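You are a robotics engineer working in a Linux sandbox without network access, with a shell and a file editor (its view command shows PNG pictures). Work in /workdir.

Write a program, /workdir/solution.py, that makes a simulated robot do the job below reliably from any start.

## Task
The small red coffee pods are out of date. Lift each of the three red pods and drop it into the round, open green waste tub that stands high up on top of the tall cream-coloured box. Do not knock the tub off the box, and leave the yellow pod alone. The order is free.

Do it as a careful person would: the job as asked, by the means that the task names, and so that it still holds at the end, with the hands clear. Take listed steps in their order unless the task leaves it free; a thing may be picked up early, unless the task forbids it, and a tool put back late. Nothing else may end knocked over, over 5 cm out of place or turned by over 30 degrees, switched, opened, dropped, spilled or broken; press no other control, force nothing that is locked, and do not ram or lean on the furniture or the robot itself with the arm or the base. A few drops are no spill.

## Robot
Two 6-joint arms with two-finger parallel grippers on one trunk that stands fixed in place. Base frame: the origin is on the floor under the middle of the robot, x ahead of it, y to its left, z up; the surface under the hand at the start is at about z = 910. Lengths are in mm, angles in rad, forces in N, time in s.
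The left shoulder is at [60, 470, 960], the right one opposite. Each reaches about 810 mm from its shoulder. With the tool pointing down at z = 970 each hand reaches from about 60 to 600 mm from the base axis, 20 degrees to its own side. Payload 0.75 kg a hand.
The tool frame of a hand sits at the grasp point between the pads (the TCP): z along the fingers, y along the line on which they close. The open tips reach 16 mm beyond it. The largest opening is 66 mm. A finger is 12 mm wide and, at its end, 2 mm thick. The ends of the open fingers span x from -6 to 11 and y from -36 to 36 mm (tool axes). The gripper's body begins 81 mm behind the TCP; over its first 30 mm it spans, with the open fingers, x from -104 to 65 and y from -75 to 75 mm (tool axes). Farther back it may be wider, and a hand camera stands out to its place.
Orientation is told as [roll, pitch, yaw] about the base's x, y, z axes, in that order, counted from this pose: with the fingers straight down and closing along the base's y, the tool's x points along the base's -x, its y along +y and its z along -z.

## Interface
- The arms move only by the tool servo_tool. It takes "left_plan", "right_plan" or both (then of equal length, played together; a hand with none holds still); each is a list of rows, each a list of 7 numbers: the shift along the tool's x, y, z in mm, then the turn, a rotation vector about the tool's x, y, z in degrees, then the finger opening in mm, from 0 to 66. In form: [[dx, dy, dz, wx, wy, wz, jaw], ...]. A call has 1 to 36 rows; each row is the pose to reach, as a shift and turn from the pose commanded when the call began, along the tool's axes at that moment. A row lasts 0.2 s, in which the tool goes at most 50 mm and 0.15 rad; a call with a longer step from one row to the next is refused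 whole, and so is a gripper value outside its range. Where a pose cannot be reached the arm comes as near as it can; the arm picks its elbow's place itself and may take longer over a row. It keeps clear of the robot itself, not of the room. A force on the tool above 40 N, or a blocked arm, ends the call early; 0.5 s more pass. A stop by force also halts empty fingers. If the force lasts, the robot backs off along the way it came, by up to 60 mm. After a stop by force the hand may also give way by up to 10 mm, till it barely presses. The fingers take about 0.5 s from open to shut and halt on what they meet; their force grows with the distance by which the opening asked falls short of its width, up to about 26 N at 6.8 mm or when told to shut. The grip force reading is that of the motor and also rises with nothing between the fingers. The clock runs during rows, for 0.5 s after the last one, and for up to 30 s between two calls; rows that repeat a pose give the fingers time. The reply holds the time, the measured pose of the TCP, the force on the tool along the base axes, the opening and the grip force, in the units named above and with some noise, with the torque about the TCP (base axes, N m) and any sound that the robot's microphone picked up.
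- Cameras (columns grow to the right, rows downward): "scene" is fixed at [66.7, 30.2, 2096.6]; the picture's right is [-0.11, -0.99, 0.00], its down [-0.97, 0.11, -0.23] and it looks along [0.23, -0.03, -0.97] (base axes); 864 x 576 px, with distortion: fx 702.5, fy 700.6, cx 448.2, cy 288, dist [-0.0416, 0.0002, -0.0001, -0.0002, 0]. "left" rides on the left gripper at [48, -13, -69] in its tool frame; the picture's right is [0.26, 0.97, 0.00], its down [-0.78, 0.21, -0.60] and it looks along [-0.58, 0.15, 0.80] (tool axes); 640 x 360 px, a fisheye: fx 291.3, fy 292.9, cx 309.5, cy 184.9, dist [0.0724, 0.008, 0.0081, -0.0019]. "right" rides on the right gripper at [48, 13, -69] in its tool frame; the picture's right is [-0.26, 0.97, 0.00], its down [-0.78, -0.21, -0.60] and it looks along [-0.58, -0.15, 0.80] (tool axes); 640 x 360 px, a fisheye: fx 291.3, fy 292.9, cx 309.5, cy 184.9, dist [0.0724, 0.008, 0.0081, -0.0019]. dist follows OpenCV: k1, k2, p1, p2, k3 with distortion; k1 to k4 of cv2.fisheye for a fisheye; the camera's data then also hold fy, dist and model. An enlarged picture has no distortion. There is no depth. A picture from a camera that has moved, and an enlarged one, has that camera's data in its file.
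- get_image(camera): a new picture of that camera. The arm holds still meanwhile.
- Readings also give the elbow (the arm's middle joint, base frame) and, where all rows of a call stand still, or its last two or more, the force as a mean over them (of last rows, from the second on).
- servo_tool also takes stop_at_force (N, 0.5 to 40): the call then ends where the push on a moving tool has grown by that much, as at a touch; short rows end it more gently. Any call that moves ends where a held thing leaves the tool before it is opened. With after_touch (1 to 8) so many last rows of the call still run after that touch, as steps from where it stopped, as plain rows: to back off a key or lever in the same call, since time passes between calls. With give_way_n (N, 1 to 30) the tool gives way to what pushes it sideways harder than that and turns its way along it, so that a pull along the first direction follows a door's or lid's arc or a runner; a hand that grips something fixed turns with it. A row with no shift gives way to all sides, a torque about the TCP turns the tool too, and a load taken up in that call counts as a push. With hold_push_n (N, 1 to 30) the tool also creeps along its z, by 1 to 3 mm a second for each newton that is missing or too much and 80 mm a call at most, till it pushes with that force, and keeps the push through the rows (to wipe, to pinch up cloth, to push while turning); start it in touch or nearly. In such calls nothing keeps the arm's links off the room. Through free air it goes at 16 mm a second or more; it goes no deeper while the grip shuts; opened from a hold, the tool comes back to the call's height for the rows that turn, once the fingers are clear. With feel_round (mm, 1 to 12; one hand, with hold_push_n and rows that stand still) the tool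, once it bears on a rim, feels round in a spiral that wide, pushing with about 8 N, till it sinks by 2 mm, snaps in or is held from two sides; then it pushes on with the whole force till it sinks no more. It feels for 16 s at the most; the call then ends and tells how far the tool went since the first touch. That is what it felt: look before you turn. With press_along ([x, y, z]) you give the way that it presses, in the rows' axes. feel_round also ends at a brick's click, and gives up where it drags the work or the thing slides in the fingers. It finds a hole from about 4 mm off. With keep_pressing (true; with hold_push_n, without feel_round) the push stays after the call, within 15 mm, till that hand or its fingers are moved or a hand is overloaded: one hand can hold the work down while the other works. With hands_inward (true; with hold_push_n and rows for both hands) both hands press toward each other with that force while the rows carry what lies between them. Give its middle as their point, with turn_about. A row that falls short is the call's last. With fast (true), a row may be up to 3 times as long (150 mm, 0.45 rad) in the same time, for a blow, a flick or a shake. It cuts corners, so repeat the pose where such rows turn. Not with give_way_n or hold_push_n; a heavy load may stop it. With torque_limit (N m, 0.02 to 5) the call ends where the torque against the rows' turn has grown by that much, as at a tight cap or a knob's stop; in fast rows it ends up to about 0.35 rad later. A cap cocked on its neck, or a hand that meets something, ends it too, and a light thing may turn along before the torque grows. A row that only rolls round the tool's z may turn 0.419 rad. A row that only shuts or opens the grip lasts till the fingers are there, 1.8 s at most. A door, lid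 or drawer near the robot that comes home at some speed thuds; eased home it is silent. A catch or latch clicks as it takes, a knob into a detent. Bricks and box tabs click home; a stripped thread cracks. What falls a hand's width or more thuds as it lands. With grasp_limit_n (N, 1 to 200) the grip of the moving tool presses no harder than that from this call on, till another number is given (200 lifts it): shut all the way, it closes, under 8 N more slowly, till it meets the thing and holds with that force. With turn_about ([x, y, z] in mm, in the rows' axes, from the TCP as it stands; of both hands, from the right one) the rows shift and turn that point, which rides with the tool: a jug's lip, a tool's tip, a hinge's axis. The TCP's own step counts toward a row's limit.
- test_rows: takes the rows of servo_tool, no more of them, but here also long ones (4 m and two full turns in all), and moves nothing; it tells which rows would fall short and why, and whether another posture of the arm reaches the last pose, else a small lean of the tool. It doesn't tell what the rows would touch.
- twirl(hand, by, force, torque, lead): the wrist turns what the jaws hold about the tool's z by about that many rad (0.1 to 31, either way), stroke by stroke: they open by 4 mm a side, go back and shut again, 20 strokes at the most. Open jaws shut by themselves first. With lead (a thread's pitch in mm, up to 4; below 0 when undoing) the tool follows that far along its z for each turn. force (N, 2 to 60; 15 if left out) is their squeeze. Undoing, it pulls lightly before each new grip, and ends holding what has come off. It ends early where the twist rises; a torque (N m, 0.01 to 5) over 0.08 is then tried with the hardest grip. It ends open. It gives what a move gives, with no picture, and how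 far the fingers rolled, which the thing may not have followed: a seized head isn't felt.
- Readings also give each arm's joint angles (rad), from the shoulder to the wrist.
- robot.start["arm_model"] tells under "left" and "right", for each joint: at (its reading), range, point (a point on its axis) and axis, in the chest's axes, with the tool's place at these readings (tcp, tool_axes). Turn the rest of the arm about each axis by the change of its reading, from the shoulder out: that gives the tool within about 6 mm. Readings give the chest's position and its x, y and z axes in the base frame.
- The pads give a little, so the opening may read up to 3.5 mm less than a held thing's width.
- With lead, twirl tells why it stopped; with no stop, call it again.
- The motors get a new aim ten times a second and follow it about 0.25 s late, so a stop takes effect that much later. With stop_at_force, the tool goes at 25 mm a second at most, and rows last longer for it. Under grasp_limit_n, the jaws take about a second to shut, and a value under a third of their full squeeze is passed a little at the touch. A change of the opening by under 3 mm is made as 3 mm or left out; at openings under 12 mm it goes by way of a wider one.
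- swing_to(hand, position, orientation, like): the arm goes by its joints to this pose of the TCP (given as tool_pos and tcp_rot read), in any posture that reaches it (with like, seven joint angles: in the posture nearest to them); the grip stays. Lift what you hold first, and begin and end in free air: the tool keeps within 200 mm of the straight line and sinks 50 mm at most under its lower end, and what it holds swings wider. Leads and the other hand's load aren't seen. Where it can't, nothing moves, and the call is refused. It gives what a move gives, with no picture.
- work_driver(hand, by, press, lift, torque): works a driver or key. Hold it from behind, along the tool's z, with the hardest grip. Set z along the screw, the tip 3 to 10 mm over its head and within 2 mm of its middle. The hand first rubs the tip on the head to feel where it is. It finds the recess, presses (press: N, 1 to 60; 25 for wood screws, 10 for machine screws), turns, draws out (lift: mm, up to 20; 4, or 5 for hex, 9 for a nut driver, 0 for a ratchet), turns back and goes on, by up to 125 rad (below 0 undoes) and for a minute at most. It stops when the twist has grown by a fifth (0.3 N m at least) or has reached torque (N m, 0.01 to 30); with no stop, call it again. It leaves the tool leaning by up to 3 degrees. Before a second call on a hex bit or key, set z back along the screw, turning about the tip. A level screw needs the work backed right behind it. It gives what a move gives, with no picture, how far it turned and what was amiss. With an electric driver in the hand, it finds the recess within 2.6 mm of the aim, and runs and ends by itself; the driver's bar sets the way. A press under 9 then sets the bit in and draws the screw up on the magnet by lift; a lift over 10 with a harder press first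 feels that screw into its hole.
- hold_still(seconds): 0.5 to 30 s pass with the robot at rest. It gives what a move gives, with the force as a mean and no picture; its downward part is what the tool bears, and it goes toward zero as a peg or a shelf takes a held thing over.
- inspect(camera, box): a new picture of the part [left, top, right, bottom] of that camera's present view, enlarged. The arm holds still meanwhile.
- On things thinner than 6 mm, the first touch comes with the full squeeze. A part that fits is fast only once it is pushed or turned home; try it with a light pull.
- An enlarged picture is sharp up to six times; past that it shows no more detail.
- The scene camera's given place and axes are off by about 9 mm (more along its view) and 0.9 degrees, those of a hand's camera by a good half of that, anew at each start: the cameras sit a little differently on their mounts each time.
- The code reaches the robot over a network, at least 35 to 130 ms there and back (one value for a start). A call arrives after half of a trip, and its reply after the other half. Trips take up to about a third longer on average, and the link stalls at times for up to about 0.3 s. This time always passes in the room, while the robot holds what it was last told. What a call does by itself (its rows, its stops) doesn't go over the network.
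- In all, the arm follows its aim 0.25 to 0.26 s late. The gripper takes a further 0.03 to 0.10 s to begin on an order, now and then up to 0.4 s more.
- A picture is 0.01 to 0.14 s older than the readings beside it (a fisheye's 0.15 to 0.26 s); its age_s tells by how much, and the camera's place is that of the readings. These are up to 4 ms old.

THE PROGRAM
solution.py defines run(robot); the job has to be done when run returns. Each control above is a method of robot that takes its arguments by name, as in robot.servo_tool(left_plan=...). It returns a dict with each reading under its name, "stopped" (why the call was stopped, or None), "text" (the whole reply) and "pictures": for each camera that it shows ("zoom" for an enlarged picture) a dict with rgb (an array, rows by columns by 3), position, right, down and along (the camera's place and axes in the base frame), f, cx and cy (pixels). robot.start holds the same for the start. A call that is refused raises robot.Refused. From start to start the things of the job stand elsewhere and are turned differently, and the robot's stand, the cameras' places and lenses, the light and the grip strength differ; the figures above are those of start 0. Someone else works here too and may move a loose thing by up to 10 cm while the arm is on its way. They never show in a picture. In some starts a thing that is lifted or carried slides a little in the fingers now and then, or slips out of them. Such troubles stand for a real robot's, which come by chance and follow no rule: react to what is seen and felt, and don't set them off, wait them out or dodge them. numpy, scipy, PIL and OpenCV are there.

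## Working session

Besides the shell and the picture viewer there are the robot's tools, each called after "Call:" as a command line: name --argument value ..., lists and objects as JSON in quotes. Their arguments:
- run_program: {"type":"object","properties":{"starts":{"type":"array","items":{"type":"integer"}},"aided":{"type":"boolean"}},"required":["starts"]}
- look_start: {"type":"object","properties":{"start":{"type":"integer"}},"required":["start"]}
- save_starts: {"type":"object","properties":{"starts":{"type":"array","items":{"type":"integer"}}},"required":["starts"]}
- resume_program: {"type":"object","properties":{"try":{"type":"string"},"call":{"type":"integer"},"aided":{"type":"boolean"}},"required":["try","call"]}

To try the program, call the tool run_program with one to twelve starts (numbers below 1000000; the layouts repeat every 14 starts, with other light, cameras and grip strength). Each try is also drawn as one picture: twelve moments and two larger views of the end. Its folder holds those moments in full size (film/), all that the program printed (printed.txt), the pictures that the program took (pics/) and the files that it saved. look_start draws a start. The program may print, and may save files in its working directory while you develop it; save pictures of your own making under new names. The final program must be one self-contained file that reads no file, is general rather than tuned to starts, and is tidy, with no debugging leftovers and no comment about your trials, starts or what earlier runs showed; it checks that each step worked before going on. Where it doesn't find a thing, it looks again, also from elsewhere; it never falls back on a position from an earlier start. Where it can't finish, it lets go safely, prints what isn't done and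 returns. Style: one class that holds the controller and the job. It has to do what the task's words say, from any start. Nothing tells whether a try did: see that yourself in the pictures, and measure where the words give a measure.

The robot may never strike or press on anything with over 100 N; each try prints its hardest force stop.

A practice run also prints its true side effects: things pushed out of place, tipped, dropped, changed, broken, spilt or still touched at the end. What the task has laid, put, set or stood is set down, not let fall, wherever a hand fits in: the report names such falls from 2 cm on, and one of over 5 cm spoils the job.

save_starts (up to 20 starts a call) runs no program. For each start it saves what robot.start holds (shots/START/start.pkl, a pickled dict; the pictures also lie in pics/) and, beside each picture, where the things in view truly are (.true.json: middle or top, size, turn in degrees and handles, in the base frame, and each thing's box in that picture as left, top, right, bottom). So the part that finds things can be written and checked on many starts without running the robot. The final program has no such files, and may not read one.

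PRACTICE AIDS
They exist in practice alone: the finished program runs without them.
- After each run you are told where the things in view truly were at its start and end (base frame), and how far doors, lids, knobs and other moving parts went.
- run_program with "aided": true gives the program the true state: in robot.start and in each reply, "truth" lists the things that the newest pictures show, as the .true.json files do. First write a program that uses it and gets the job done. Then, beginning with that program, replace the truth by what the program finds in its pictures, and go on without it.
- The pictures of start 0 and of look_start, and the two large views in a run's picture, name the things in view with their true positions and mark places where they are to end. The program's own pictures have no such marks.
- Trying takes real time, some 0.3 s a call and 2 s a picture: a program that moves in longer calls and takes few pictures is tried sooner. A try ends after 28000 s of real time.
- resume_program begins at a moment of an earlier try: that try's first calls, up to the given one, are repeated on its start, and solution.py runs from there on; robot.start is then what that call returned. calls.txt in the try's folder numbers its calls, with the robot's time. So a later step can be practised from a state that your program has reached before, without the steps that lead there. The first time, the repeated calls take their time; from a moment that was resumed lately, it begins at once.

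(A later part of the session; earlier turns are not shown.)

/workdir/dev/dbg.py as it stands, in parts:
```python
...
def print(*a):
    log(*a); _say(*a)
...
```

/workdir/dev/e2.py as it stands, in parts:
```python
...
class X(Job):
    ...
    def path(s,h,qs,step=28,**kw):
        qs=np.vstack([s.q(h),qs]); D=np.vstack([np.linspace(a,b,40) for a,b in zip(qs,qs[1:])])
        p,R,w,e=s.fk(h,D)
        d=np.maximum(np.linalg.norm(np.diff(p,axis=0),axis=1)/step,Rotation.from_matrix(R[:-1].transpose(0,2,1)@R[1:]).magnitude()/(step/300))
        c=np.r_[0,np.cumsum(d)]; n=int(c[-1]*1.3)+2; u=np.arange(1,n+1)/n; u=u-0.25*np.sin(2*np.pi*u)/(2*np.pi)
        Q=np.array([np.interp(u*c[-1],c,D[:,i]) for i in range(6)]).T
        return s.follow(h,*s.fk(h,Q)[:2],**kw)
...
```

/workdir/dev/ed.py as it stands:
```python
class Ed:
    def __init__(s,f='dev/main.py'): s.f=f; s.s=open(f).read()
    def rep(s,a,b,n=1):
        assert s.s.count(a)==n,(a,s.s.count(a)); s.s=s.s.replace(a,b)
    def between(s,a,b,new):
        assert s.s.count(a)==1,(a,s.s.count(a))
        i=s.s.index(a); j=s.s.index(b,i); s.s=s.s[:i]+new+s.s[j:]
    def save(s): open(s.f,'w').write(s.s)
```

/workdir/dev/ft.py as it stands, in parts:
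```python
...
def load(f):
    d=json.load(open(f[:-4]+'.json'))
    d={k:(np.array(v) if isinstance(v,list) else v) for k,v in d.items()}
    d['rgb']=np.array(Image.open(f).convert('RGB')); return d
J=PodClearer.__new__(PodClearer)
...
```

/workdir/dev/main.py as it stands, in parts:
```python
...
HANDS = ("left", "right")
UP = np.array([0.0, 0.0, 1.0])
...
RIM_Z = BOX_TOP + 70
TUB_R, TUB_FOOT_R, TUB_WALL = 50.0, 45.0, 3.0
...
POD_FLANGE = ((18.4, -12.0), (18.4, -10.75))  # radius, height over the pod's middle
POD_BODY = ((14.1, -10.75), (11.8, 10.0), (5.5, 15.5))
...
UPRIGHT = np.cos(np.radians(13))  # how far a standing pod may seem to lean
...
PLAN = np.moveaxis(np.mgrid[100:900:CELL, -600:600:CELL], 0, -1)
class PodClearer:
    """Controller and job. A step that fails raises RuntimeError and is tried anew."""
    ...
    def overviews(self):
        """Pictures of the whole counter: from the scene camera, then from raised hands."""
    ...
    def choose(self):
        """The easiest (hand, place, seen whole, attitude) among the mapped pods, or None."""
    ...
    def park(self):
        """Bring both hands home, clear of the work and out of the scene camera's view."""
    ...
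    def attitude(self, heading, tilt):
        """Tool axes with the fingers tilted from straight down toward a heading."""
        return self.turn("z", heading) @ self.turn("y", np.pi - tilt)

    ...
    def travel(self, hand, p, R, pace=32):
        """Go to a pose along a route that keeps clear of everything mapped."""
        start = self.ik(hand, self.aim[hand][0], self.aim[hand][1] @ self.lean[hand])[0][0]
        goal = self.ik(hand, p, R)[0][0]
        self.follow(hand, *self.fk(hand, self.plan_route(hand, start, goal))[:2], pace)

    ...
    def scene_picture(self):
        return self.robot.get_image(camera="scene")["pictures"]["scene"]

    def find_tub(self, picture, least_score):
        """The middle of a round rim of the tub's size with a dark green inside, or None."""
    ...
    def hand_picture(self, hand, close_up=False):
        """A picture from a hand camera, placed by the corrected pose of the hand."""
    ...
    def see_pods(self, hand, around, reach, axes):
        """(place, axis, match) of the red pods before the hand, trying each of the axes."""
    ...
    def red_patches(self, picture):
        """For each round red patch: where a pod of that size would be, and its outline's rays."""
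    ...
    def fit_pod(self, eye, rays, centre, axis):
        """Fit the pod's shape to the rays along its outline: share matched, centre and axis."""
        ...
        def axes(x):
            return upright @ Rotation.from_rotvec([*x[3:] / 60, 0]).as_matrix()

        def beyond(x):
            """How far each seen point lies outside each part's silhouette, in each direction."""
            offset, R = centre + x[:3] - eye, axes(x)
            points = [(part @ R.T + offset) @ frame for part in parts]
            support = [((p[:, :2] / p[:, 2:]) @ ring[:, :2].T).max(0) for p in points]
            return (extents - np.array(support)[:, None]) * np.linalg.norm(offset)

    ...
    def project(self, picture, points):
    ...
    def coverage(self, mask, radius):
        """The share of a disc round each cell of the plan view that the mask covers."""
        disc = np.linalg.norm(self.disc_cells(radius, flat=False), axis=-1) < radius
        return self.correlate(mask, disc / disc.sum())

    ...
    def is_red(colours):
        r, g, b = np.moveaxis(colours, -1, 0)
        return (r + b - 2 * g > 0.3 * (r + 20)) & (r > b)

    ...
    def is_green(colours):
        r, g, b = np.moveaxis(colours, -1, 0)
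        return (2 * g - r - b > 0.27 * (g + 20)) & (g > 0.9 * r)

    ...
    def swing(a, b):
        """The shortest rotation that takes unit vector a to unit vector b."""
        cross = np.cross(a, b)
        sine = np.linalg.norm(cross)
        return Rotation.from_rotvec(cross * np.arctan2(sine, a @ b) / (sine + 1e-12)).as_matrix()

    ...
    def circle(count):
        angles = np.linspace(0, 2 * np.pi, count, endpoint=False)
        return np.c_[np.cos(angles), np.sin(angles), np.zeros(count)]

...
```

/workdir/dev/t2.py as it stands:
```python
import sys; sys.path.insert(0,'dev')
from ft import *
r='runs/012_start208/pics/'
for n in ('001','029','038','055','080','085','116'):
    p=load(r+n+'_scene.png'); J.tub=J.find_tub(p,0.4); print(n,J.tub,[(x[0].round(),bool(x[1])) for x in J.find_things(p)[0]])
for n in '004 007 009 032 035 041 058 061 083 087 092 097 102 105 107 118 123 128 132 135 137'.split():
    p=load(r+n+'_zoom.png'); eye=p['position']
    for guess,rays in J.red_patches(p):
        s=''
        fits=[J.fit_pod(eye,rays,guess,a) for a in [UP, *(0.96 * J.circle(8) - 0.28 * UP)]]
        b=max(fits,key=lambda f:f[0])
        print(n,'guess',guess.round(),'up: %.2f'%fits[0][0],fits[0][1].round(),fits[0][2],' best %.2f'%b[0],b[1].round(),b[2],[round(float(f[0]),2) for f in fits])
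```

```bash
cd /workdir && python3 - <<'E'
from PIL import Image
r='runs/012_start208/pics/'
ims=[Image.open(r+n+'_scene.png') for n in ('001','029','055','080','116','130')]
W=Image.new('RGB',(1200,800))
for i,im in enumerate(ims):
    W.paste(im.crop((300,60,560,320)).resize((400,400),Image.BICUBIC),(i%3*400,i//3*400))
W.save('dev/m.png')
E
```

```text
(no output)
```

View /workdir/dev/m.png

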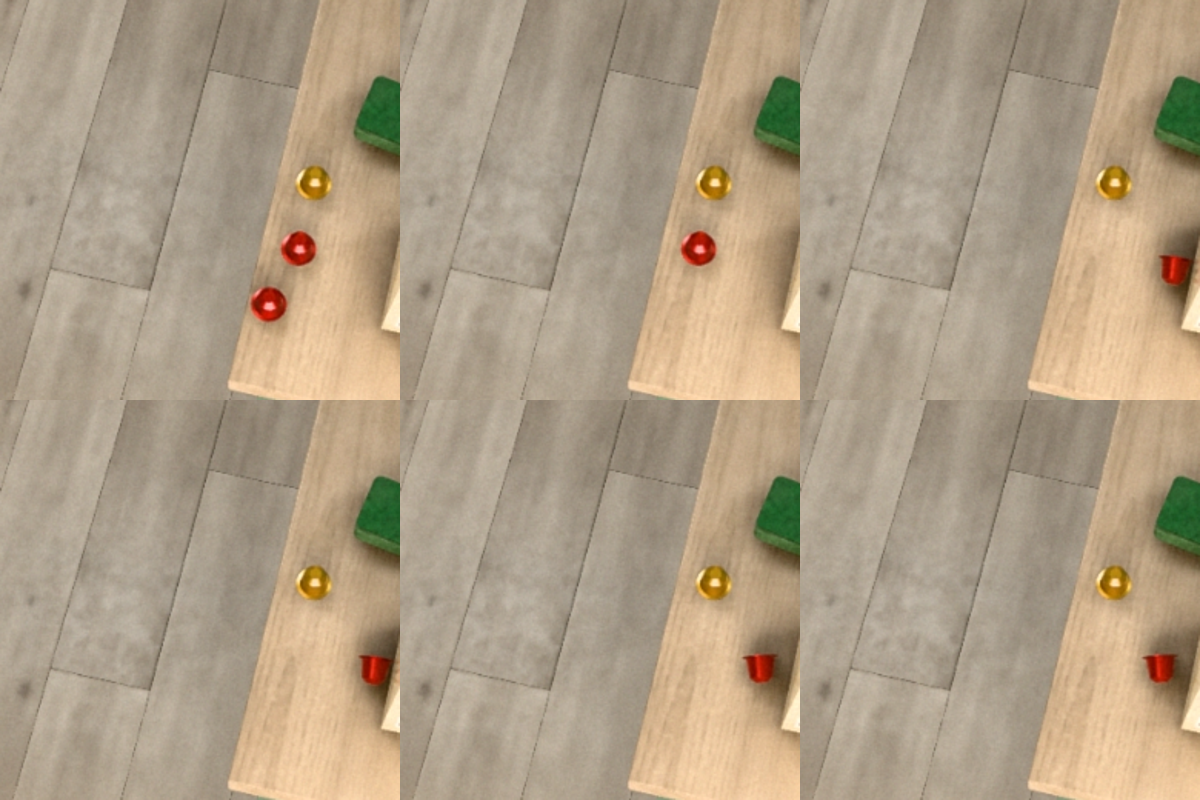

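```bash
cd /workdir && cat > dev/t3.py <<'E'
import sys; sys.path.insert(0,'dev')
from ft import *
r='runs/012_start208/pics/'
tiles=[]
for n in '083 092 102 105 118 128 132 135'.split():
    p=load(r+n+'_zoom.png'); eye=p['position']
    guess,rays=next(J.red_patches(p))
    px=J.project(p,eye+rays*100); c=px.mean(0); h=int(np.ptp(px,axis=0).max()*0.7)
    k=320/(2*h)
    M=np.array([[k,0,160-k*c[0]],[0,k,160-k*c[1]]]); im=cv2.warpAffine(p['rgb'],M,(320,320),flags=cv2.INTER_CUBIC)
    for q in px: cv2.circle(im,tuple(((q-c)*k+160).round().astype(int).tolist()),1,(0,255,255),-1)
    tiles.append(im)
Image.fromarray(np.vstack([np.hstack(tiles[:4]),np.hstack(tiles[4:])])).save('dev/m.png')
E
python3 dev/t3.py
```

```text
(no output)
```

View /workdir/dev/m.png

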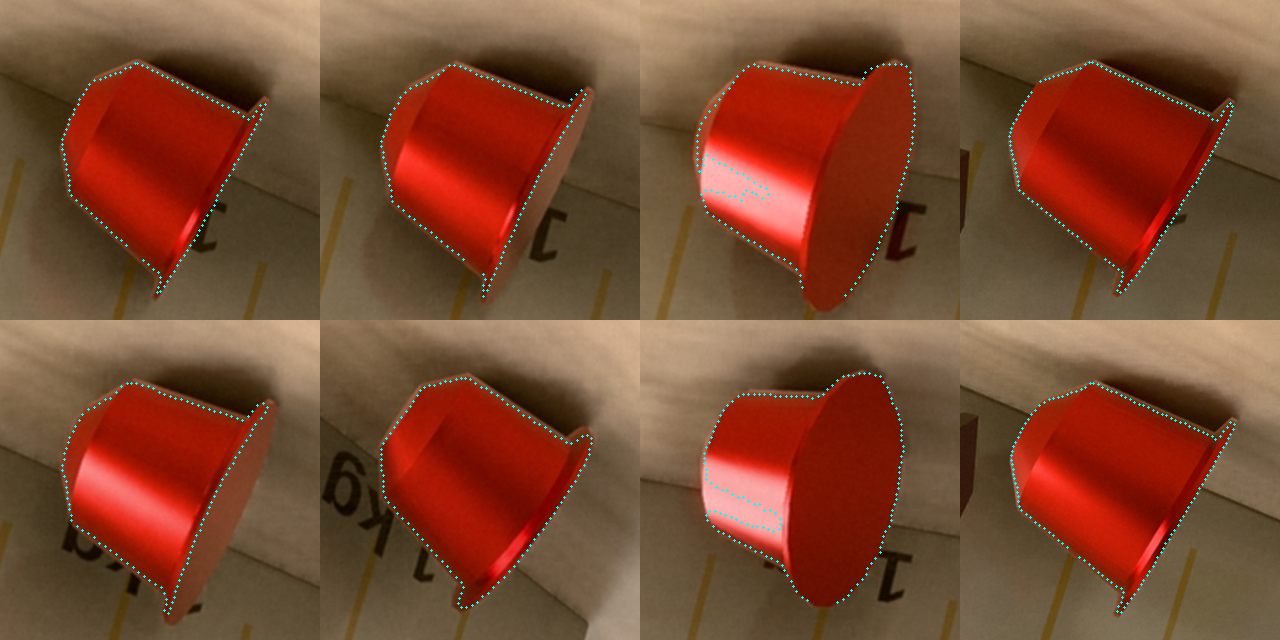

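```bash
cd /workdir && cat > dev/t4.py <<'E'
import sys; sys.path.insert(0,'dev')
from ft import *
r='runs/012_start208/pics/'
tiles=[]
for n in '083 105 135'.split():
    p=load(r+n+'_zoom.png'); eye=p['position']
    guess,rays=next(J.red_patches(p))
    px=J.project(p,eye+rays*100); c=px.mean(0); h=int(np.ptp(px,axis=0).max()*0.7)
    k=320/(2*h)
    M=np.array([[k,0,160-k*c[0]],[0,k,160-k*c[1]]])
    for a in ([-0.95,-0.08,-0.29],[-.96,0,-.28],[-.68,-.68,-.28],[.68,-.68,-.28]):
        a=np.array(a)/np.linalg.norm(a)
        m,cen,ax=J.fit_pod(eye,rays,guess,a)
        im=cv2.warpAffine(p['rgb'],M,(320,320),flags=cv2.INTER_CUBIC)
        for q in px: cv2.circle(im,tuple(((q-c)*k+160).round().astype(int).tolist()),1,(0,255,255),-1)
        R=J.swing(UP,ax)
        for rad,hh in POD_FLANGE+POD_BODY:
            q=J.project(p,(rad*J.circle(40)+hh*UP)@R.T+cen)
            cv2.polylines(im,[((q-c)*k+160).round().astype(np.int32)],True,(255,255,0),1)
        cv2.putText(im,'%.2f %s %s'%(m,cen.round().astype(int),ax.round(1)),(2,14),0,0.4,(255,255,255))
        tiles.append(im)
Image.fromarray(np.vstack([np.hstack(tiles[i:i+4]) for i in (0,4,8)])).save('dev/m.png')
E
python3 dev/t4.py
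```

```text
(no output)
```

View /workdir/dev/m.png

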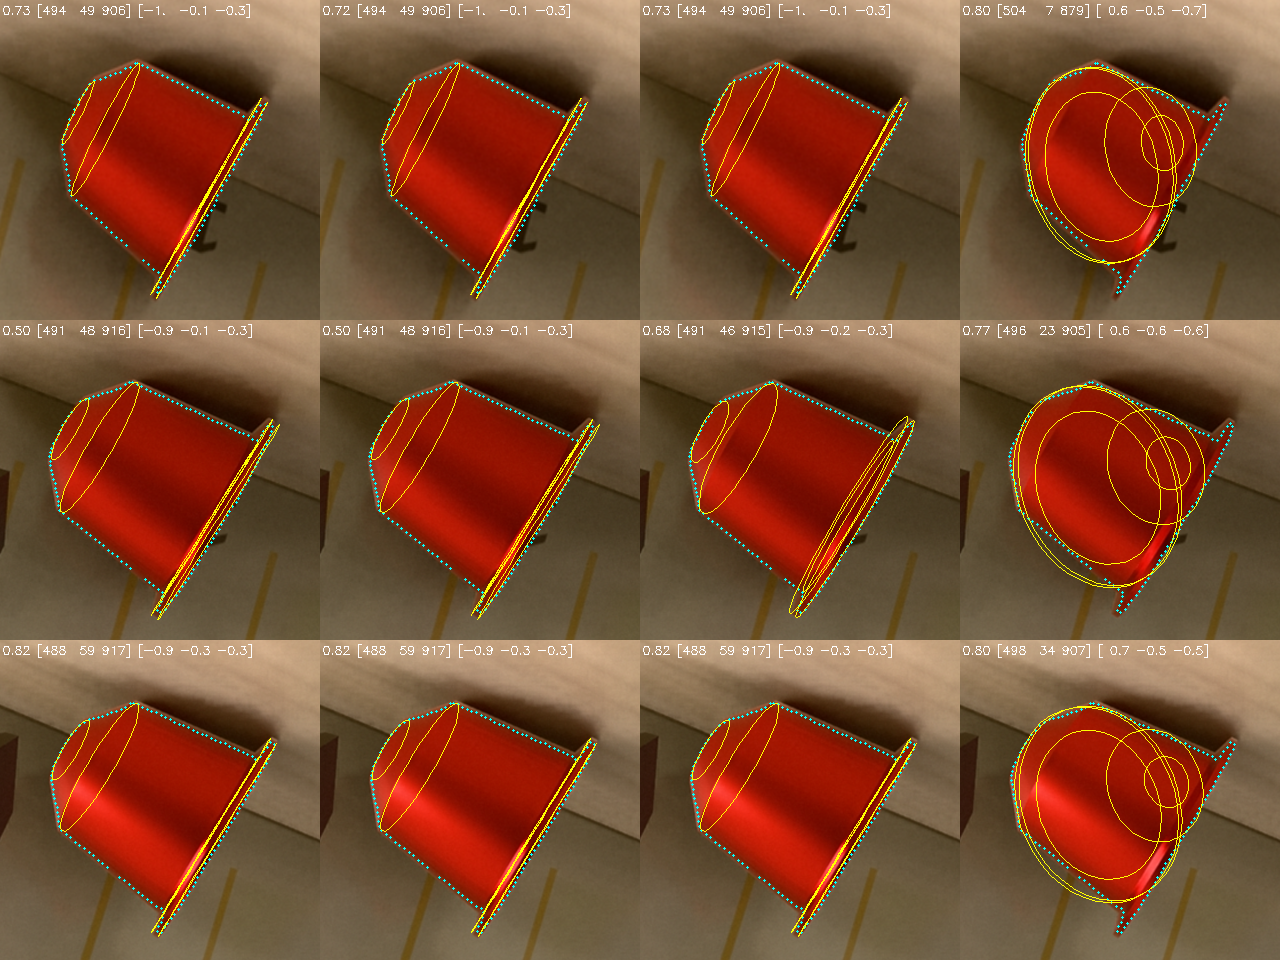

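```bash
cd /workdir && cat dev/tl.py; cat dev/dbg.py; ls -la dev/looks.pkl
```

```text
import sys,pickle,cv2,time,numpy as np
sys.path.insert(0,'dev'); from main import *
np.set_printoptions(precision=1,suppress=True,linewidth=200)
class T(PodClearer):
    def __init__(s): s.lean={'left':np.eye(3)}; s.practised=set(); s.shift_doubt=0
    def hand_picture(s,*a,**k): return s.pic
    def pose(s,h): return s.pic['position'],np.eye(3)
    def see_pods(s,*a):
        s.seen=[]; s.seen=super().see_pods(*a); return s.seen
n=0;t0=time.time();ds=[]
for L in pickle.load(open('dev/looks.pkl','rb')):
    s=T(); s.pic=dict(L['pic'],rgb=cv2.imread(L['file'])[...,::-1]); s.shift=L['shift']; s.pods=[(p,True) for p in L['pods']] or [(L['place'],True)]
    s.shift_doubt=25*(not L['shift'].any())
    try:
        pod,ax=s.spot_pod('left',L['place']) if L['stage']==0 else s.track_pod('left',L['exp'],L['axis'],(22,10)[L['stage']-1]); r='ok'
    except RuntimeError as e: r=str(e)[:22]
    old=L['old']
    if L['ok'] and r=='ok':
        q=min(s.seen,key=lambda f:np.linalg.norm(f[0]-pod)); d=q[0]-old[1]-4.5*UP
        ds.append((L['stage'],np.linalg.norm(d)))
        if np.linalg.norm(d)<(4,2,1.2)[L['stage']] and q[2]>old[0]-0.08: continue
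    print(L['file'][5:].replace('/pics',''),L['stage'],'old',L['ok'],old and old[0],'|',r,[(q[0]-L['exp'],round(q[1][2],2),round(q[2],2)) for q in s.seen].__repr__().replace('array','').replace('np.float64',''), pod-L['exp'] if r=='ok' else '')
ds=np.array(ds); print([np.median(ds[ds[:,0]==k,1]).round(2) for k in range(3)],time.time()-t0)

import pickle
np.set_printoptions(precision=1, suppress=True, linewidth=220)
_say = print
def log(*a):
    with open('debug.txt', 'a') as f: _say(*a, file=f)
def print(*a):
    log(*a); _say(*a)
def deg(R): return Rotation.from_matrix(R).as_rotvec(degrees=True)
class Dbg(PodClearer):
    n = 0
    def follow(s, hand, places, axes, pace):
        try: super().follow(hand, places, axes, pace)
        finally:
            p, R = s.pose(hand); q = s.ik(hand, p, R)[0]
            log('   t', s.state['time_s'], hand[0], 'to', places[-1], 'err', p - places[-1], deg(R @ axes[-1].T), 'F', s.state[hand + '_wrist_force'], 'w', s.state[hand + '_grip_width'], 'gaps', np.array(s.gaps(hand, q, s.things)).ravel(), 'q3 %.2f' % q[0, 2])
    def set_jaw(s, hand, w):
        super().set_jaw(hand, w); log('   jaw', w, s.state[hand + '_grip_width'], s.state[hand + '_finger_force'])
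    def see_pods(s, hand, around, *a):
        r = super().see_pods(hand, around, *a)
        for p, ax, m in r: log('     fit %.2f' % m, p - around, ax * 57.3)
        return r
    def spot_pod(s, hand, place):
        e = place + s.shift
        r = super().spot_pod(hand, place); log('  pod', r[0], 'dev', r[0] - e, 'lean', deg(s.lean[hand]), 'eye', s.eye[hand], '%.2f' % s.eye_score[hand]); return r
    def track_pod(s, hand, e, *a):
        r = super().track_pod(hand, e, *a); log('  pod', r[0], 'dev', r[0] - e, 'eye', s.eye[hand], '%.2f' % s.eye_score[hand]); return r
    def optimise(s, score, spread, *a):
        r = PodClearer.optimise(score, spread, *a)
        if len(spread) == 5: log('  rim', r[0][:3], r[0][3:] * 57.3, '%.2f' % r[1], 'shift', s.shift, 'new', s.shift + r[0][:3])
        return r
    def hand_picture(s, hand, close_up=False):
        pic = super().hand_picture(hand, close_up)
        if not close_up:
            s.n += 1
            pickle.dump(dict(pic=pic, pose=s.pose(hand), tub=s.tub, shift=s.shift), open('tub%d.pkl' % s.n, 'wb'))
        return pic
    def survey(s):
        r = super().survey(); log('SURVEY', s.tub, s.box * [1, 1, 57.3], [(p[:2], bool(w)) for p, w in s.pods], 'shift', s.shift, 'red', s.is_red(s.contents).sum() * 4); return r
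    def pick(s, hand, place, whole, R):
        log('PICK', hand, place); super().pick(hand, place, whole, R)
    def grip(s, hand, pod, axis, R):
        log('GRIP', hand, pod - s.shift - s.tub * [1, 1, 0], 'heading %.0f tilt %.0f' % (np.degrees(np.arctan2(R[1, 2], R[0, 2])), np.degrees(np.arccos(-R[2, 2]))), 'upright' if axis[2] > 0.7 else 'lying'); super().grip(hand, pod, axis, R)
def run(robot):
    open('debug.txt', 'w').close()
    Dbg(robot).work()
-rw-r--r-- 1 agent agent 118911 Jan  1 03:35 dev/looks.pkl
```

```bash
cd /workdir && cp dev/main.py dev/main_v3.py && python3 dev/tl.py > dev/tl_old.txt; python3 - <<'E'
import sys; sys.path.insert(0,'dev')
from ed import Ed
e=Ed()
e.rep("""        off = beyond(x)
        misses = np.abs(off.max(2).min(0))
        close = off.min(0)[misses < 0.7]
        match = np.mean(close.max(0) > -0.7) if len(close) else 0.0
        return match - np.median(misses.clip(0, 0.3)) / 3, centre + x[:3], axes(x)[:, 2]
""","""        misses, middle = np.abs(miss(x)), (centre + x[:3] - eye) @ frame
        bearings = np.angle((seen[misses < 0.7] - middle[:2] / middle[2]) @ [1, 1j], deg=True)
        match = len(np.unique(bearings // 10)) / 36
        return match - np.median(misses.clip(0, 0.3)) / 3, centre + x[:3], axes(x)[:, 2]
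""")
e.rep('''        def beyond(x):
            """How far each seen point lies outside each part's silhouette, in each direction."""
''','''        def miss(x):
            """How far each seen point lies outside the pod's silhouette."""
''')
e.rep("""            return (extents - np.array(support)[:, None]) * np.linalg.norm(offset)
""","""            return (extents - np.array(support)[:, None]).max(2).min(0) * np.linalg.norm(offset)
""")
e.rep("np.r_[beyond(x).max(2).min(0), stiffness * x[3:]]","np.r_[miss(x), stiffness * x[3:]]")
e.rep("""                strayed = found @ axis < (UPRIGHT if axis[2] > 0.7 else 0.8)
""","""                strayed = abs(np.arccos(found[2]) - np.arccos(axis[2])) > SEEMING_LEAN
""")
e.rep("UPRIGHT = np.cos(np.radians(13))  # how far a standing pod may seem to lean\n","SEEMING_LEAN = np.radians(13)  # how far a pod at rest may seem to lean\nUPRIGHT = np.cos(SEEMING_LEAN)\n")
e.rep("""        green = self.coverage(self.is_green(view) | self.is_red(view), TUB_R - 5)
        dark = self.coverage(view[..., 1] < 90, TUB_R - 5)
        score = rim * green * np.minimum(dark / 0.3, 1)
""","""        inside, green, dark = (self.coverage(mask, TUB_R - 5) for mask in (
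            self.is_green(view) | self.is_red(view) | (view[..., 1] < 40),
            self.is_green(view), view[..., 1] < 90))
        score = rim * inside * np.minimum(green / 0.3, 1) * np.minimum(dark / 0.3, 1)
""")
e.save()
E
python3 dev/tl.py > dev/tl_new.txt; cut -c1-260 dev/tl_old.txt; echo; cut -c1-260 dev/tl_new.txt; python3 dev/t2.py | cut -c1-200 | tail -32
```

```text
007_start14/034_zoom.png 2 old True 0.9 | ok [(([ 4.7, -1.1,  1.8]), (1.0), (0.84))] [ 4.7 -1.1  1.8]
007_start17/006_zoom.png 1 old False 0.7 | the pod is not where i [(([ 16.6, -34.9,   3.5]), (1.0), (0.96))] 
007_start17/073_zoom.png 0 old False 0.5 | ok [(([  5.9,   8.7, -14.1]), (0.99), (0.94)), (([-40.8,  -0.8, -18.3]), (0.98), (0.87))] [ -9.2 -11.1   7.7]
007_start17/079_zoom.png 0 old False 0.65 | ok [(([  9.2, -16.9,  23.3]), (1.0), (0.68)), (([57.4, -8.8, 24.7]), (1.0), (0.89))] [ 10.6 -17.7  26.2]
007_start17/086_zoom.png 0 old False 0.52 | ok [(([  5.9,   8.6, -14. ]), (0.99), (0.95)), (([-40.8,  -0.9, -18.2]), (0.98), (0.88))] [ -9.6 -10.5   7.8]
007_start17/095_zoom.png 1 old False 0.55 | ok [(([-3.4,  0.1,  3.3]), (1.0), (0.84)), (([44.9,  7.6,  2. ]), (1.0), (0.85))] [-3.4  0.1  3.3]
007_start17/100_zoom.png 0 old False 0.58 | ok [(([-1.9, -6.8,  5.3]), (1.0), (0.84)), (([47.3,  2.5,  3.6]), (1.0), (0.65))] [ 0.5 -3.8 11.7]
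007_start17/106_zoom.png 0 old False 0.35 | the pod is not where i [(([-42.7,  22.5, -34.6]), (0.96), (0.65))] 
007_start19/007_zoom.png 1 old False 0.58 | the pod is not where i [(([52.5, 10.4, -0. ]), (1.0), (0.9)), (([ 32.6, -53.9,   2.1]), (1.0), (0.96))] 
007_start19/080_zoom.png 1 old True 0.93 | ok [(([-7.7,  5. , -6.2]), (-0.28), (0.84))] [-7.7  5.  -6.2]
007_start19/082_zoom.png 2 old True 0.94 | ok [(([-0.6,  0.6,  0.3]), (-0.29), (0.93))] [-0.6  0.6  0.3]
007_start20/004_zoom.png 0 old False 0.95 | ok [(([-22.7, -11.2, -11.7]), (1.0), (0.82)), (([  6.8,  46.1, -16. ]), (1.0), (0.97))] [-16.1  -3.7  -2. ]
007_start20/016_zoom.png 2 old True 0.9 | ok [(([0.1, 0.4, 0.4]), (1.0), (0.94))] [0.1 0.4 0.4]
007_start20/045_zoom.png 0 old False 0.6 | ok [(([-19.3,   6.9, -15.8]), (1.0), (0.96))] [-18.   -0.8  -5.6]
007_start20/050_zoom.png 0 old False None | the hand camera shows  [] 
007_start20/057_zoom.png 0 old False None | the hand camera shows  [] 
007_start20/064_zoom.png 0 old False 0.6 | ok [(([-19.5,   5.5, -16.2]), (1.0), (0.96))] [-17.4  -2.5  -5.2]
007_start20/068_zoom.png 0 old False None | the hand camera shows  [] 
007_start20/074_zoom.png 0 old False None | the hand camera shows  [] 
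007_start20/137_zoom.png 0 old False 0.48 | the hand camera shows  [] 
007_start20/145_zoom.png 0 old False 0.52 | the hand camera shows  [] 
007_start20/152_zoom.png 0 old False None | the hand camera shows  [] 
007_start20/160_zoom.png 0 old False None | the hand camera shows  [] 
007_start20/168_zoom.png 0 old False 0.32 | the pod is not where i [(([  46.9, -134.3,   88.9]), (-0.28), (0.63))] 
007_start20/177_zoom.png 0 old False None | the hand camera shows  [] 
007_start20/186_zoom.png 0 old False None | the hand camera shows  [] 
007_start20/195_zoom.png 0 old False 0.28 | the hand camera shows  [] 
007_start21/074_zoom.png 1 old True 0.97 | ok [(([11.7,  8.3, -1.6]), (-0.26), (0.97))] [11.7  8.3 -1.6]
007_start21/077_zoom.png 2 old True 0.98 | ok [(([-0.4,  0. ,  1.5]), (-0.24), (0.98))] [-0.4  0.   1.5]
007_start22/033_zoom.png 1 old False None | the hand camera shows  [] 
007_start22/042_zoom.png 1 old False 0.38 | ok [(([-1.4,  1.8, -0.4]), (1.0), (0.9)), (([ -4.2, -43.5,   0.2]), (1.0), (0.7))] [-1.4  1.8 -0.4]
007_start22/077_zoom.png 2 old True 0.9 | ok [(([-0.2, -2.3,  1. ]), (1.0), (0.93))] [-0.2 -2.3  1. ]
007_start22/092_zoom.png 2 old True 0.9 | ok [(([-0.6, -1. ,  0.4]), (1.0), (0.96))] [-0.6 -1.   0.4]
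007_start23/041_zoom.png 1 old False 0.3 | the hand camera shows  [] 
007_start23/076_zoom.png 2 old False 0.65 | the hand camera shows  [] 
007_start24/004_zoom.png 0 old False 0.95 | ok [(([-32.8,  19.9,  -3.3]), (1.0), (0.68)), (([-38.4, -71.5,  -4.4]), (1.0), (0.97)), (([50.5, -9.5, -5.4]), (1.0), (0.96))] [-32.2  14.    0.5]
007_start25/071_zoom.png 0 old False 0.28 | the pod is not where i [(([-21.5, -46.8, -99.3]), (0.99), (0.7))] 
007_start25/078_zoom.png 0 old False 0.9 | the pod is not where i [(([-62.1, -24.3, -63.8]), (-0.14), (0.78))] 
007_start25/084_zoom.png 0 old False None | the pod is not where i [(([  -5.3,   42.9, -135. ]), (-0.5), (0.6))] 
007_start25/090_zoom.png 0 old False 0.93 | the pod is not where i [(([-57.6, -69.8, -93.8]), (-0.25), (0.73))] 
[np.float64(0.63), np.float64(0.49), np.float64(0.62)] 19.317366123199463

007_start14/034_zoom.png 2 old True 0.9 | ok [(([ 4.7, -1.1,  1.8]), (1.0), (0.85))] [ 4.7 -1.1  1.8]
007_start16/039_zoom.png 2 old True 0.96 | ok [(([-2.3,  1. , -0.1]), (1.0), (0.85))] [-2.3  1.  -0.1]
007_start17/006_zoom.png 1 old False 0.7 | the pod is not where i [(([ 16.6, -34.9,   3.5]), (1.0), (0.96))] 
007_start17/073_zoom.png 0 old False 0.5 | ok [(([  5.9,   8.7, -14.1]), (0.99), (0.91)), (([-40.8,  -0.8, -18.3]), (0.98), (0.84))] [ -9.2 -11.1   7.7]
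007_start17/079_zoom.png 0 old False 0.65 | ok [(([  9.2, -16.9,  23.3]), (1.0), (0.64)), (([57.4, -8.8, 24.7]), (1.0), (0.72))] [  9.2 -16.9  23.3]
007_start17/086_zoom.png 0 old False 0.52 | ok [(([  5.9,   8.6, -14. ]), (0.99), (0.92)), (([-40.8,  -0.9, -18.2]), (0.98), (0.84))] [ -9.6 -10.5   7.8]
007_start17/095_zoom.png 1 old False 0.55 | ok [(([-3.4,  0.1,  3.3]), (1.0), (0.76)), (([44.9,  7.6,  2. ]), (1.0), (0.76))] [-3.4  0.1  3.3]
007_start17/100_zoom.png 0 old False 0.58 | ok [(([-1.9, -6.8,  5.3]), (1.0), (0.75)), (([47.3,  2.5,  3.6]), (1.0), (0.73))] [-1.9 -6.8  5.3]
007_start17/106_zoom.png 0 old False 0.35 | the pod is not where i [(([-42.7,  22.5, -34.6]), (0.96), (0.62))] 
007_start19/007_zoom.png 1 old False 0.58 | the pod is not where i [(([52.5, 10.4, -0. ]), (1.0), (0.87)), (([ 32.6, -53.9,   2.1]), (1.0), (0.96))] 
007_start19/035_zoom.png 0 old True 0.95 | ok [(([ 12.8,   3.9, -10.8]), (1.0), (0.97)), (([-64.5, -27.3, -14. ]), (1.0), (0.96)), (([ 12.7,   4. , -10.8]), (1.0), (0.53))] [10.1 -3.1 -1.2]
007_start19/080_zoom.png 1 old True 0.93 | ok [(([-7.7,  5. , -6.2]), (-0.28), (0.83))] [-7.7  5.  -6.2]
007_start19/082_zoom.png 2 old True 0.94 | ok [(([-0.6,  0.6,  0.3]), (-0.29), (0.93))] [-0.6  0.6  0.3]
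007_start20/004_zoom.png 0 old False 0.95 | ok [(([-22.7, -11.2, -11.7]), (1.0), (0.78)), (([  6.8,  46.1, -16. ]), (1.0), (0.97))] [-16.1  -3.7  -2. ]
007_start20/016_zoom.png 2 old True 0.9 | ok [(([0.1, 0.4, 0.4]), (1.0), (0.87))] [0.1 0.4 0.4]
007_start20/045_zoom.png 0 old False 0.6 | ok [(([-19.3,   6.9, -15.8]), (1.0), (0.89)), (([-19.1,   7.6, -15.2]), (1.0), (0.55))] [-17.9  -0.   -5.1]
007_start20/050_zoom.png 0 old False None | the hand camera shows  [] 
007_start20/057_zoom.png 0 old False None | the hand camera shows  [] 
007_start20/064_zoom.png 0 old False 0.6 | ok [(([-19.5,   5.5, -16.2]), (1.0), (0.96))] [-17.4  -2.5  -5.2]
007_start20/068_zoom.png 0 old False None | the hand camera shows  [] 
007_start20/074_zoom.png 0 old False None | the hand camera shows  [] 
007_start20/137_zoom.png 0 old False 0.48 | the hand camera shows  [] 
007_start20/145_zoom.png 0 old False 0.52 | the hand camera shows  [] 
007_start20/152_zoom.png 0 old False None | the hand camera shows  [] 
007_start20/160_zoom.png 0 old False None | the hand camera shows  [] 
007_start20/168_zoom.png 0 old False 0.32 | the hand camera shows  [] 
007_start20/177_zoom.png 0 old False None | the hand camera shows  [] 
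007_start20/186_zoom.png 0 old False None | the hand camera shows  [] 
007_start20/195_zoom.png 0 old False 0.28 | the hand camera shows  [] 
007_start21/074_zoom.png 1 old True 0.97 | ok [(([11.7,  8.3, -1.6]), (-0.26), (0.97))] [11.7  8.3 -1.6]
007_start21/077_zoom.png 2 old True 0.98 | ok [(([-0.4,  0. ,  1.5]), (-0.24), (0.98))] [-0.4  0.   1.5]
007_start22/033_zoom.png 1 old False None | the hand camera shows  [] 
007_start22/042_zoom.png 1 old False 0.38 | ok [(([-1.4,  1.8, -0.4]), (1.0), (0.83)), (([ -4.2, -43.5,   0.2]), (1.0), (0.74))] [-1.4  1.8 -0.4]
007_start22/054_zoom.png 2 old True 0.88 | ok [(([-1.6, -0.1,  0. ]), (1.0), (0.7))] [-1.6 -0.1  0. ]
007_start22/072_zoom.png 0 old True 0.95 | ok [(([-5.1, 13.5, -5.1]), (1.0), (0.97)), (([-4.2, 13.5, -5.7]), (0.99), (0.52))] [-0.3 13.5  0.2]
007_start22/077_zoom.png 2 old True 0.9 | ok [(([-0.2, -2.3,  1. ]), (1.0), (0.93))] [-0.2 -2.3  1. ]
007_start22/092_zoom.png 2 old True 0.9 | ok [(([-0.6, -1. ,  0.4]), (1.0), (0.88))] [-0.6 -1.   0.4]
007_start23/041_zoom.png 1 old False 0.3 | the hand camera shows  [] 
007_start23/076_zoom.png 2 old False 0.65 | ok [(([0.5, 2.5, 0.2]), (1.0), (0.56))] [0.5 2.5 0.2]
007_start24/004_zoom.png 0 old False 0.95 | ok [(([-32.8,  19.9,  -3.3]), (1.0), (0.72)), (([-38.4, -71.5,  -4.4]), (1.0), (0.97)), (([50.5, -9.5, -5.4]), (1.0), (0.96))] [-32.2  14.    0.5]
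007_start24/062_zoom.png 0 old True 0.95 | ok [(([-8.6, 10.5, -6.1]), (1.0), (0.96)), (([-8.7, 10.4, -6.1]), (1.0), (0.56))] [-8.7  0.9  7. ]
007_start25/071_zoom.png 0 old False 0.28 | the pod is not where i [(([-26.6, -23.2, -69.6]), (-0.3), (0.86))] 
007_start25/078_zoom.png 0 old False 0.9 | the pod is not where i [(([-62.1, -24.3, -63.8]), (-0.14), (0.72))] 
007_start25/084_zoom.png 0 old False None | the pod is not where i [(([-28.8,  14.5, -80.1]), (-0.12), (0.62))] 
007_start25/090_zoom.png 0 old False 0.93 | the pod is not where i [(([-32.3, -26.9, -45.5]), (-0.15), (0.74))] 
[np.float64(0.64), np.float64(0.49), np.float64(0.62)] 19.149492025375366
007 guess [625.   8. 738.] up: 0.16 [427. 147. 938.] [ 0.07 -0.01  1.  ]  best 0.30 [491. 103. 875.] [ 0.48 -0.75 -0.45] [0.16, 0.03, 0.02, 0.12, 0.07, 0.18, 0.29, 0.3, 0.29]
007 guess [665.  38. 724.] up: 0.23 [446. 136. 921.] [-0.02 -0.01  1.  ]  best 0.36 [531.  98. 845.] [ 0.89 -0.08 -0.45] [0.23, 0.36, 0.25, 0.26, 0.09, 0.09, -0.01, 0.15, 0.07]
007 guess [723.  25. 824.] up: 0.26 [506. 120. 929.] [-0.04 -0.04  1.  ]  best 0.29 [581.  92. 892.] [ 0.96  0.03 -0.28] [0.26, 0.29, 0.08, 0.03, 0.09, 0.07, 0.03, 0.18, 0.09]
009 guess [431. 141. 921.] up: 0.96 [438. 137. 926.] [-0.03 -0.04  1.  ]  best 0.96 [438. 137. 926.] [-0.03 -0.04  1.  ] [0.96, 0.48, 0.62, 0.51, 0.59, 0.62, 0.59, 0.48, 0.62]
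009 guess [502. 119. 923.] up: 0.80 [504. 118. 929.] [-0.04 -0.03  1.  ]  best 0.80 [504. 118. 929.] [-0.04 -0.03  1.  ] [0.8, 0.26, 0.54, 0.62, 0.37, 0.4, 0.37, 0.51, 0.29]
009 guess [507. 101. 882.] up: 0.36 [436. 138. 927.] [-0. -0.  1.]  best 0.40 [457. 127. 919.] [-0.62 -0.39 -0.68] [0.36, 0.37, 0.34, 0.37, 0.29, 0.4, 0.4, 0.4, 0.4]
009 guess [609.  15. 779.] up: 0.29 [496.  97. 878.] [-0.52  0.04  0.85]  best 0.29 [496.  97. 878.] [-0.52  0.04  0.85] [0.29, 0.02, 0.07, 0.02, -0.04, 0.24, 0.15, 0.17, 0.26]
009 guess [645.  68. 777.] up: 0.29 [501. 115. 883.] [-0.35  0.36  0.87]  best 0.29 [501. 115. 883.] [-0.35  0.36  0.87] [0.29, 0.26, 0.24, 0.12, 0.1, 0.07, 0.05, 0.04, 0.04]
032 guess [496. 137. 933.] up: 0.96 [511. 125. 924.] [-0.03 -0.04  1.  ]  best 0.96 [511. 125. 924.] [-0.03 -0.04  1.  ] [0.96, 0.54, 0.65, 0.54, 0.54, 0.62, 0.54, 0.57, 0.72]
041 guess [406.  94. 929.] up: 0.97 [417.  82. 925.] [-0.05 -0.03  1.  ]  best 0.97 [417.  82. 925.] [-0.05 -0.03  1.  ] [0.97, 0.62, 0.57, 0.54, 0.57, 0.57, 0.51, 0.4, 0.51]
041 guess [ 425. -117.  866.] up: 0.42 [410. -72. 902.] [-0.01 -0.01  1.  ]  best 0.57 [ 420. -102.  875.] [ 0.74  0.62 -0.26] [0.42, 0.46, 0.57, 0.48, 0.34, 0.23, 0.4, 0.29, 0.46]
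058 guess [390. -52. 929.] up: 0.97 [396. -52. 934.] [-0.04  0.03  1.  ]  best 0.97 [396. -52. 934.] [-0.04  0.03  1.  ] [0.97, 0.76, 0.59, 0.57, 0.46, 0.54, 0.43, 0.59, 0.57]
058 guess [640. -41. 846.] up: 0.33 [396. -52. 934.] [-0.02  0.03  1.  ]  best 0.37 [500. -43. 895.] [ 0.9   0.38 -0.21] [0.33, 0.35, 0.37, 0.23, 0.05, 0.28, 0.22, 0.05, 0.04]
061 guess [384. -49. 925.] up: 0.97 [391. -47. 930.] [-0.04  0.02  1.  ]  best 0.97 [391. -47. 930.] [-0.04  0.02  1.  ] [0.97, 0.73, 0.37, 0.59, 0.48, 0.48, 0.48, 0.59, 0.54]
061 guess [484. -32. 898.] up: 0.48 [391. -47. 930.] [0.   0.03 1.  ]  best 0.50 [446. -42. 909.] [ 0.95 -0.22 -0.2 ] [0.48, 0.5, 0.49, 0.4, 0.37, 0.47, 0.47, 0.34, 0.5]
083 guess [491.  55. 909.] up: 0.57 [499.  16. 894.] [-0.03  0.37  0.93]  best 0.97 [494.  49. 906.] [-0.96 -0.08 -0.28] [0.57, 0.43, 0.51, 0.48, 0.97, 0.97, 0.97, 0.43, 0.62]
087 guess [491.  54. 908.] up: 0.34 [492.  49. 911.] [ 0.12 -0.24  0.96]  best 0.94 [494.  48. 906.] [-0.96 -0.08 -0.28] [0.34, 0.43, 0.34, 0.4, 0.94, 0.94, 0.94, 0.37, 0.59]
092 guess [494.  42. 900.] up: 0.62 [494.  46. 904.] [ 0.02 -0.58  0.82]  best 0.76 [496.  40. 901.] [-0.98  0.01 -0.22] [0.62, 0.46, 0.34, 0.48, 0.76, 0.76, 0.76, 0.59, 0.46]
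097 guess [491.  54. 908.] up: 0.51 [499.  16. 894.] [-0.03  0.39  0.92]  best 0.94 [494.  49. 906.] [-0.96 -0.08 -0.28] [0.51, 0.48, 0.46, 0.51, 0.94, 0.94, 0.94, 0.4, 0.37]
102 guess [498.  11. 880.] up: 0.34 [502.  36. 904.] [0.38 0.01 0.92]  best 0.92 [498.  44. 904.] [-0.96 -0.09 -0.27] [0.34, 0.43, 0.48, 0.43, 0.57, 0.92, 0.92, 0.54, 0.21]
102 guess [ 472. -178.  786.] up: 0.21 [495. -17. 872.] [-0.08 -0.05  1.  ]  best 0.31 [496.  23. 893.] [-0.95 -0.08 -0.3 ] [0.21, 0.12, 0.15, 0.0, 0.25, 0.31, 0.31, 0.01, 0.12]
102 guess [ 430. -192.  739.] up: 0.32 [460. -77. 818.] [-0.11 -0.39  0.91]  best 0.46 [ 449. -124.  790.] [-0.72 -0.69 -0.04] [0.32, 0.23, 0.4, 0.43, 0.26, 0.26, 0.46, 0.37, 0.4]
105 guess [491.  40. 913.] up: 0.57 [488.  55. 919.] [-0.07 -0.4   0.91]  best 0.96 [491.  46. 915.] [-0.93 -0.2  -0.31] [0.57, 0.37, 0.48, 0.43, 0.95, 0.95, 0.96, 0.54, 0.59]
107 guess [493.  45. 917.] up: 0.34 [493.  41. 922.] [-0.03  0.02  1.  ]  best 0.98 [491.  46. 917.] [-0.95 -0.08 -0.29] [0.34, 0.46, 0.34, 0.54, 0.98, 0.98, 0.84, 0.4, 0.43]
118 guess [494.  51. 898.] up: 0.54 [495.  51. 899.] [ 0.13 -0.51  0.85]  best 0.84 [495.  58. 904.] [-0.97 -0.12 -0.22] [0.54, 0.4, 0.29, 0.51, 0.43, 0.84, 0.68, 0.43, 0.48]
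123 guess [494.  52. 898.] up: 0.59 [494.  55. 901.] [ 0.13 -0.57  0.81]  best 0.79 [495.  59. 904.] [-0.97 -0.12 -0.21] [0.59, 0.37, 0.43, 0.54, 0.43, 0.79, 0.68, 0.43, 0.46]
128 guess [494.  66. 921.] up: 0.51 [509.  46. 912.] [-0.21  0.37  0.9 ]  best 0.96 [495.  64. 920.] [-0.9  -0.29 -0.31] [0.51, 0.54, 0.37, 0.48, 0.95, 0.96, 0.94, 0.48, 0.54]
132 guess [500.  42. 889.] up: 0.46 [501.  55. 906.] [0.39 0.02 0.92]  best 0.91 [497.  60. 905.] [-0.92 -0.28 -0.28] [0.46, 0.43, 0.43, 0.51, 0.43, 0.91, 0.91, 0.54, 0.46]
132 guess [ 482. -105.  819.] up: 0.23 [499.  20. 884.] [-0.05 -0.08  1.  ]  best 0.40 [484. -62. 840.] [-0.81  0.56 -0.2 ] [0.23, 0.18, 0.32, 0.26, 0.4, 0.4, 0.09, 0.23, 0.21]
132 guess [ 431. -171.  745.] up: 0.29 [470. -30. 840.] [-0.13 -0.52  0.84]  best 0.51 [457. -76. 808.] [ 0.27  0.48 -0.84] [0.29, 0.32, 0.51, 0.29, 0.29, 0.26, 0.51, 0.02, 0.34]
135 guess [490.  51. 914.] up: 0.59 [485.  67. 919.] [-0.01 -0.36  0.93]  best 0.97 [488.  59. 917.] [-0.91 -0.28 -0.3 ] [0.59, 0.37, 0.46, 0.51, 0.51, 0.97, 0.97, 0.57, 0.54]
137 guess [491.  59. 918.] up: 0.43 [492.  54. 924.] [-0.19  0.51  0.84]  best 0.94 [489.  60. 919.] [-0.92 -0.26 -0.29] [0.43, 0.46, 0.46, 0.48, 0.54, 0.94, 0.93, 0.59, 0.46]
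```

```bash
cd /workdir && python3 - <<'E'
import sys; sys.path.insert(0,'dev')
from ed import Ed
e=Ed()
e.rep("""        for picture in self.overviews():
            self.tub = self.find_tub(picture, 0.5)
            if self.tub is not None:
                break
        else:
            return False
""","""        picture, self.tub = self.overview()
        if self.tub is None:
            return False
""")
e.between("    def overviews(self):","    def choose(self):",'''    def overview(self):
        """A scene picture and the tub in it, looking again with a raised hand if need be."""
        picture = self.scene_picture()
        tub = self.find_tub(picture, 0.45)
        for hand in HANDS:
            if tub is None:
                place = self.home[hand][0] * [0.8, 0.6, 0] + (RIM_Z + 170) * UP
                self.travel(hand, place, self.attitude(-np.sign(place[1]) * 0.9, 0.7))
                picture, hint = self.scene_picture(), self.find_tub(self.hand_picture(hand), 0.25)
                self.park()
                tub = self.find_tub(picture, 0.45, hint)
        return picture, tub

''')
e.rep("def find_tub(self, picture, least_score):","def find_tub(self, picture, least_score, hint=None):")
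e.rep("""        score = rim * inside * np.minimum(green / 0.3, 1) * np.minimum(dark / 0.3, 1)
""","""        score = rim * inside * np.minimum(green / 0.3, 1) * np.minimum(dark / 0.3, 1)
        if hint is not None:  # a fainter match will do where another camera sees the tub too
            score[np.linalg.norm(PLAN - hint[:2], axis=-1) < 60] *= 1.6
""")
e.rep("""        seen = self.see_pods(hand, expected, 130, [UP, *(0.96 * self.circle(8) - 0.28 * UP)])
""","""        on_its_side = 0.96 * self.circle(8) - 0.28 * UP
        seen = self.see_pods(hand, expected, 130, [UP, *on_its_side, -UP])
""")
e.save()
E
grep -n "arccos(found\|def swing" -A4 dev/main.py | head -30; python3 - <<'E'
import sys; sys.path.insert(0,'/workdir/dev')
from main import *
print(PodClearer.swing(UP,-UP))
E
```

```text
753:                strayed = abs(np.arccos(found[2]) - np.arccos(axis[2])) > SEEMING_LEAN
754-                match -= 0.25 * strayed + 0.1 * (index > 0)
755-                best = max(best, (match, centre, found), key=lambda fit: fit[0])
756-                if best[0] > 0.88:
757-                    break
--
943:    def swing(a, b):
944-        """The shortest rotation that takes unit vector a to unit vector b."""
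945-        cross = np.cross(a, b)
946-        sine = np.linalg.norm(cross)
947-        return Rotation.from_rotvec(cross * np.arctan2(sine, a @ b) / (sine + 1e-12)).as_matrix()
[[1. 0. 0.]
 [0. 1. 0.]
 [0. 0. 1.]]
```

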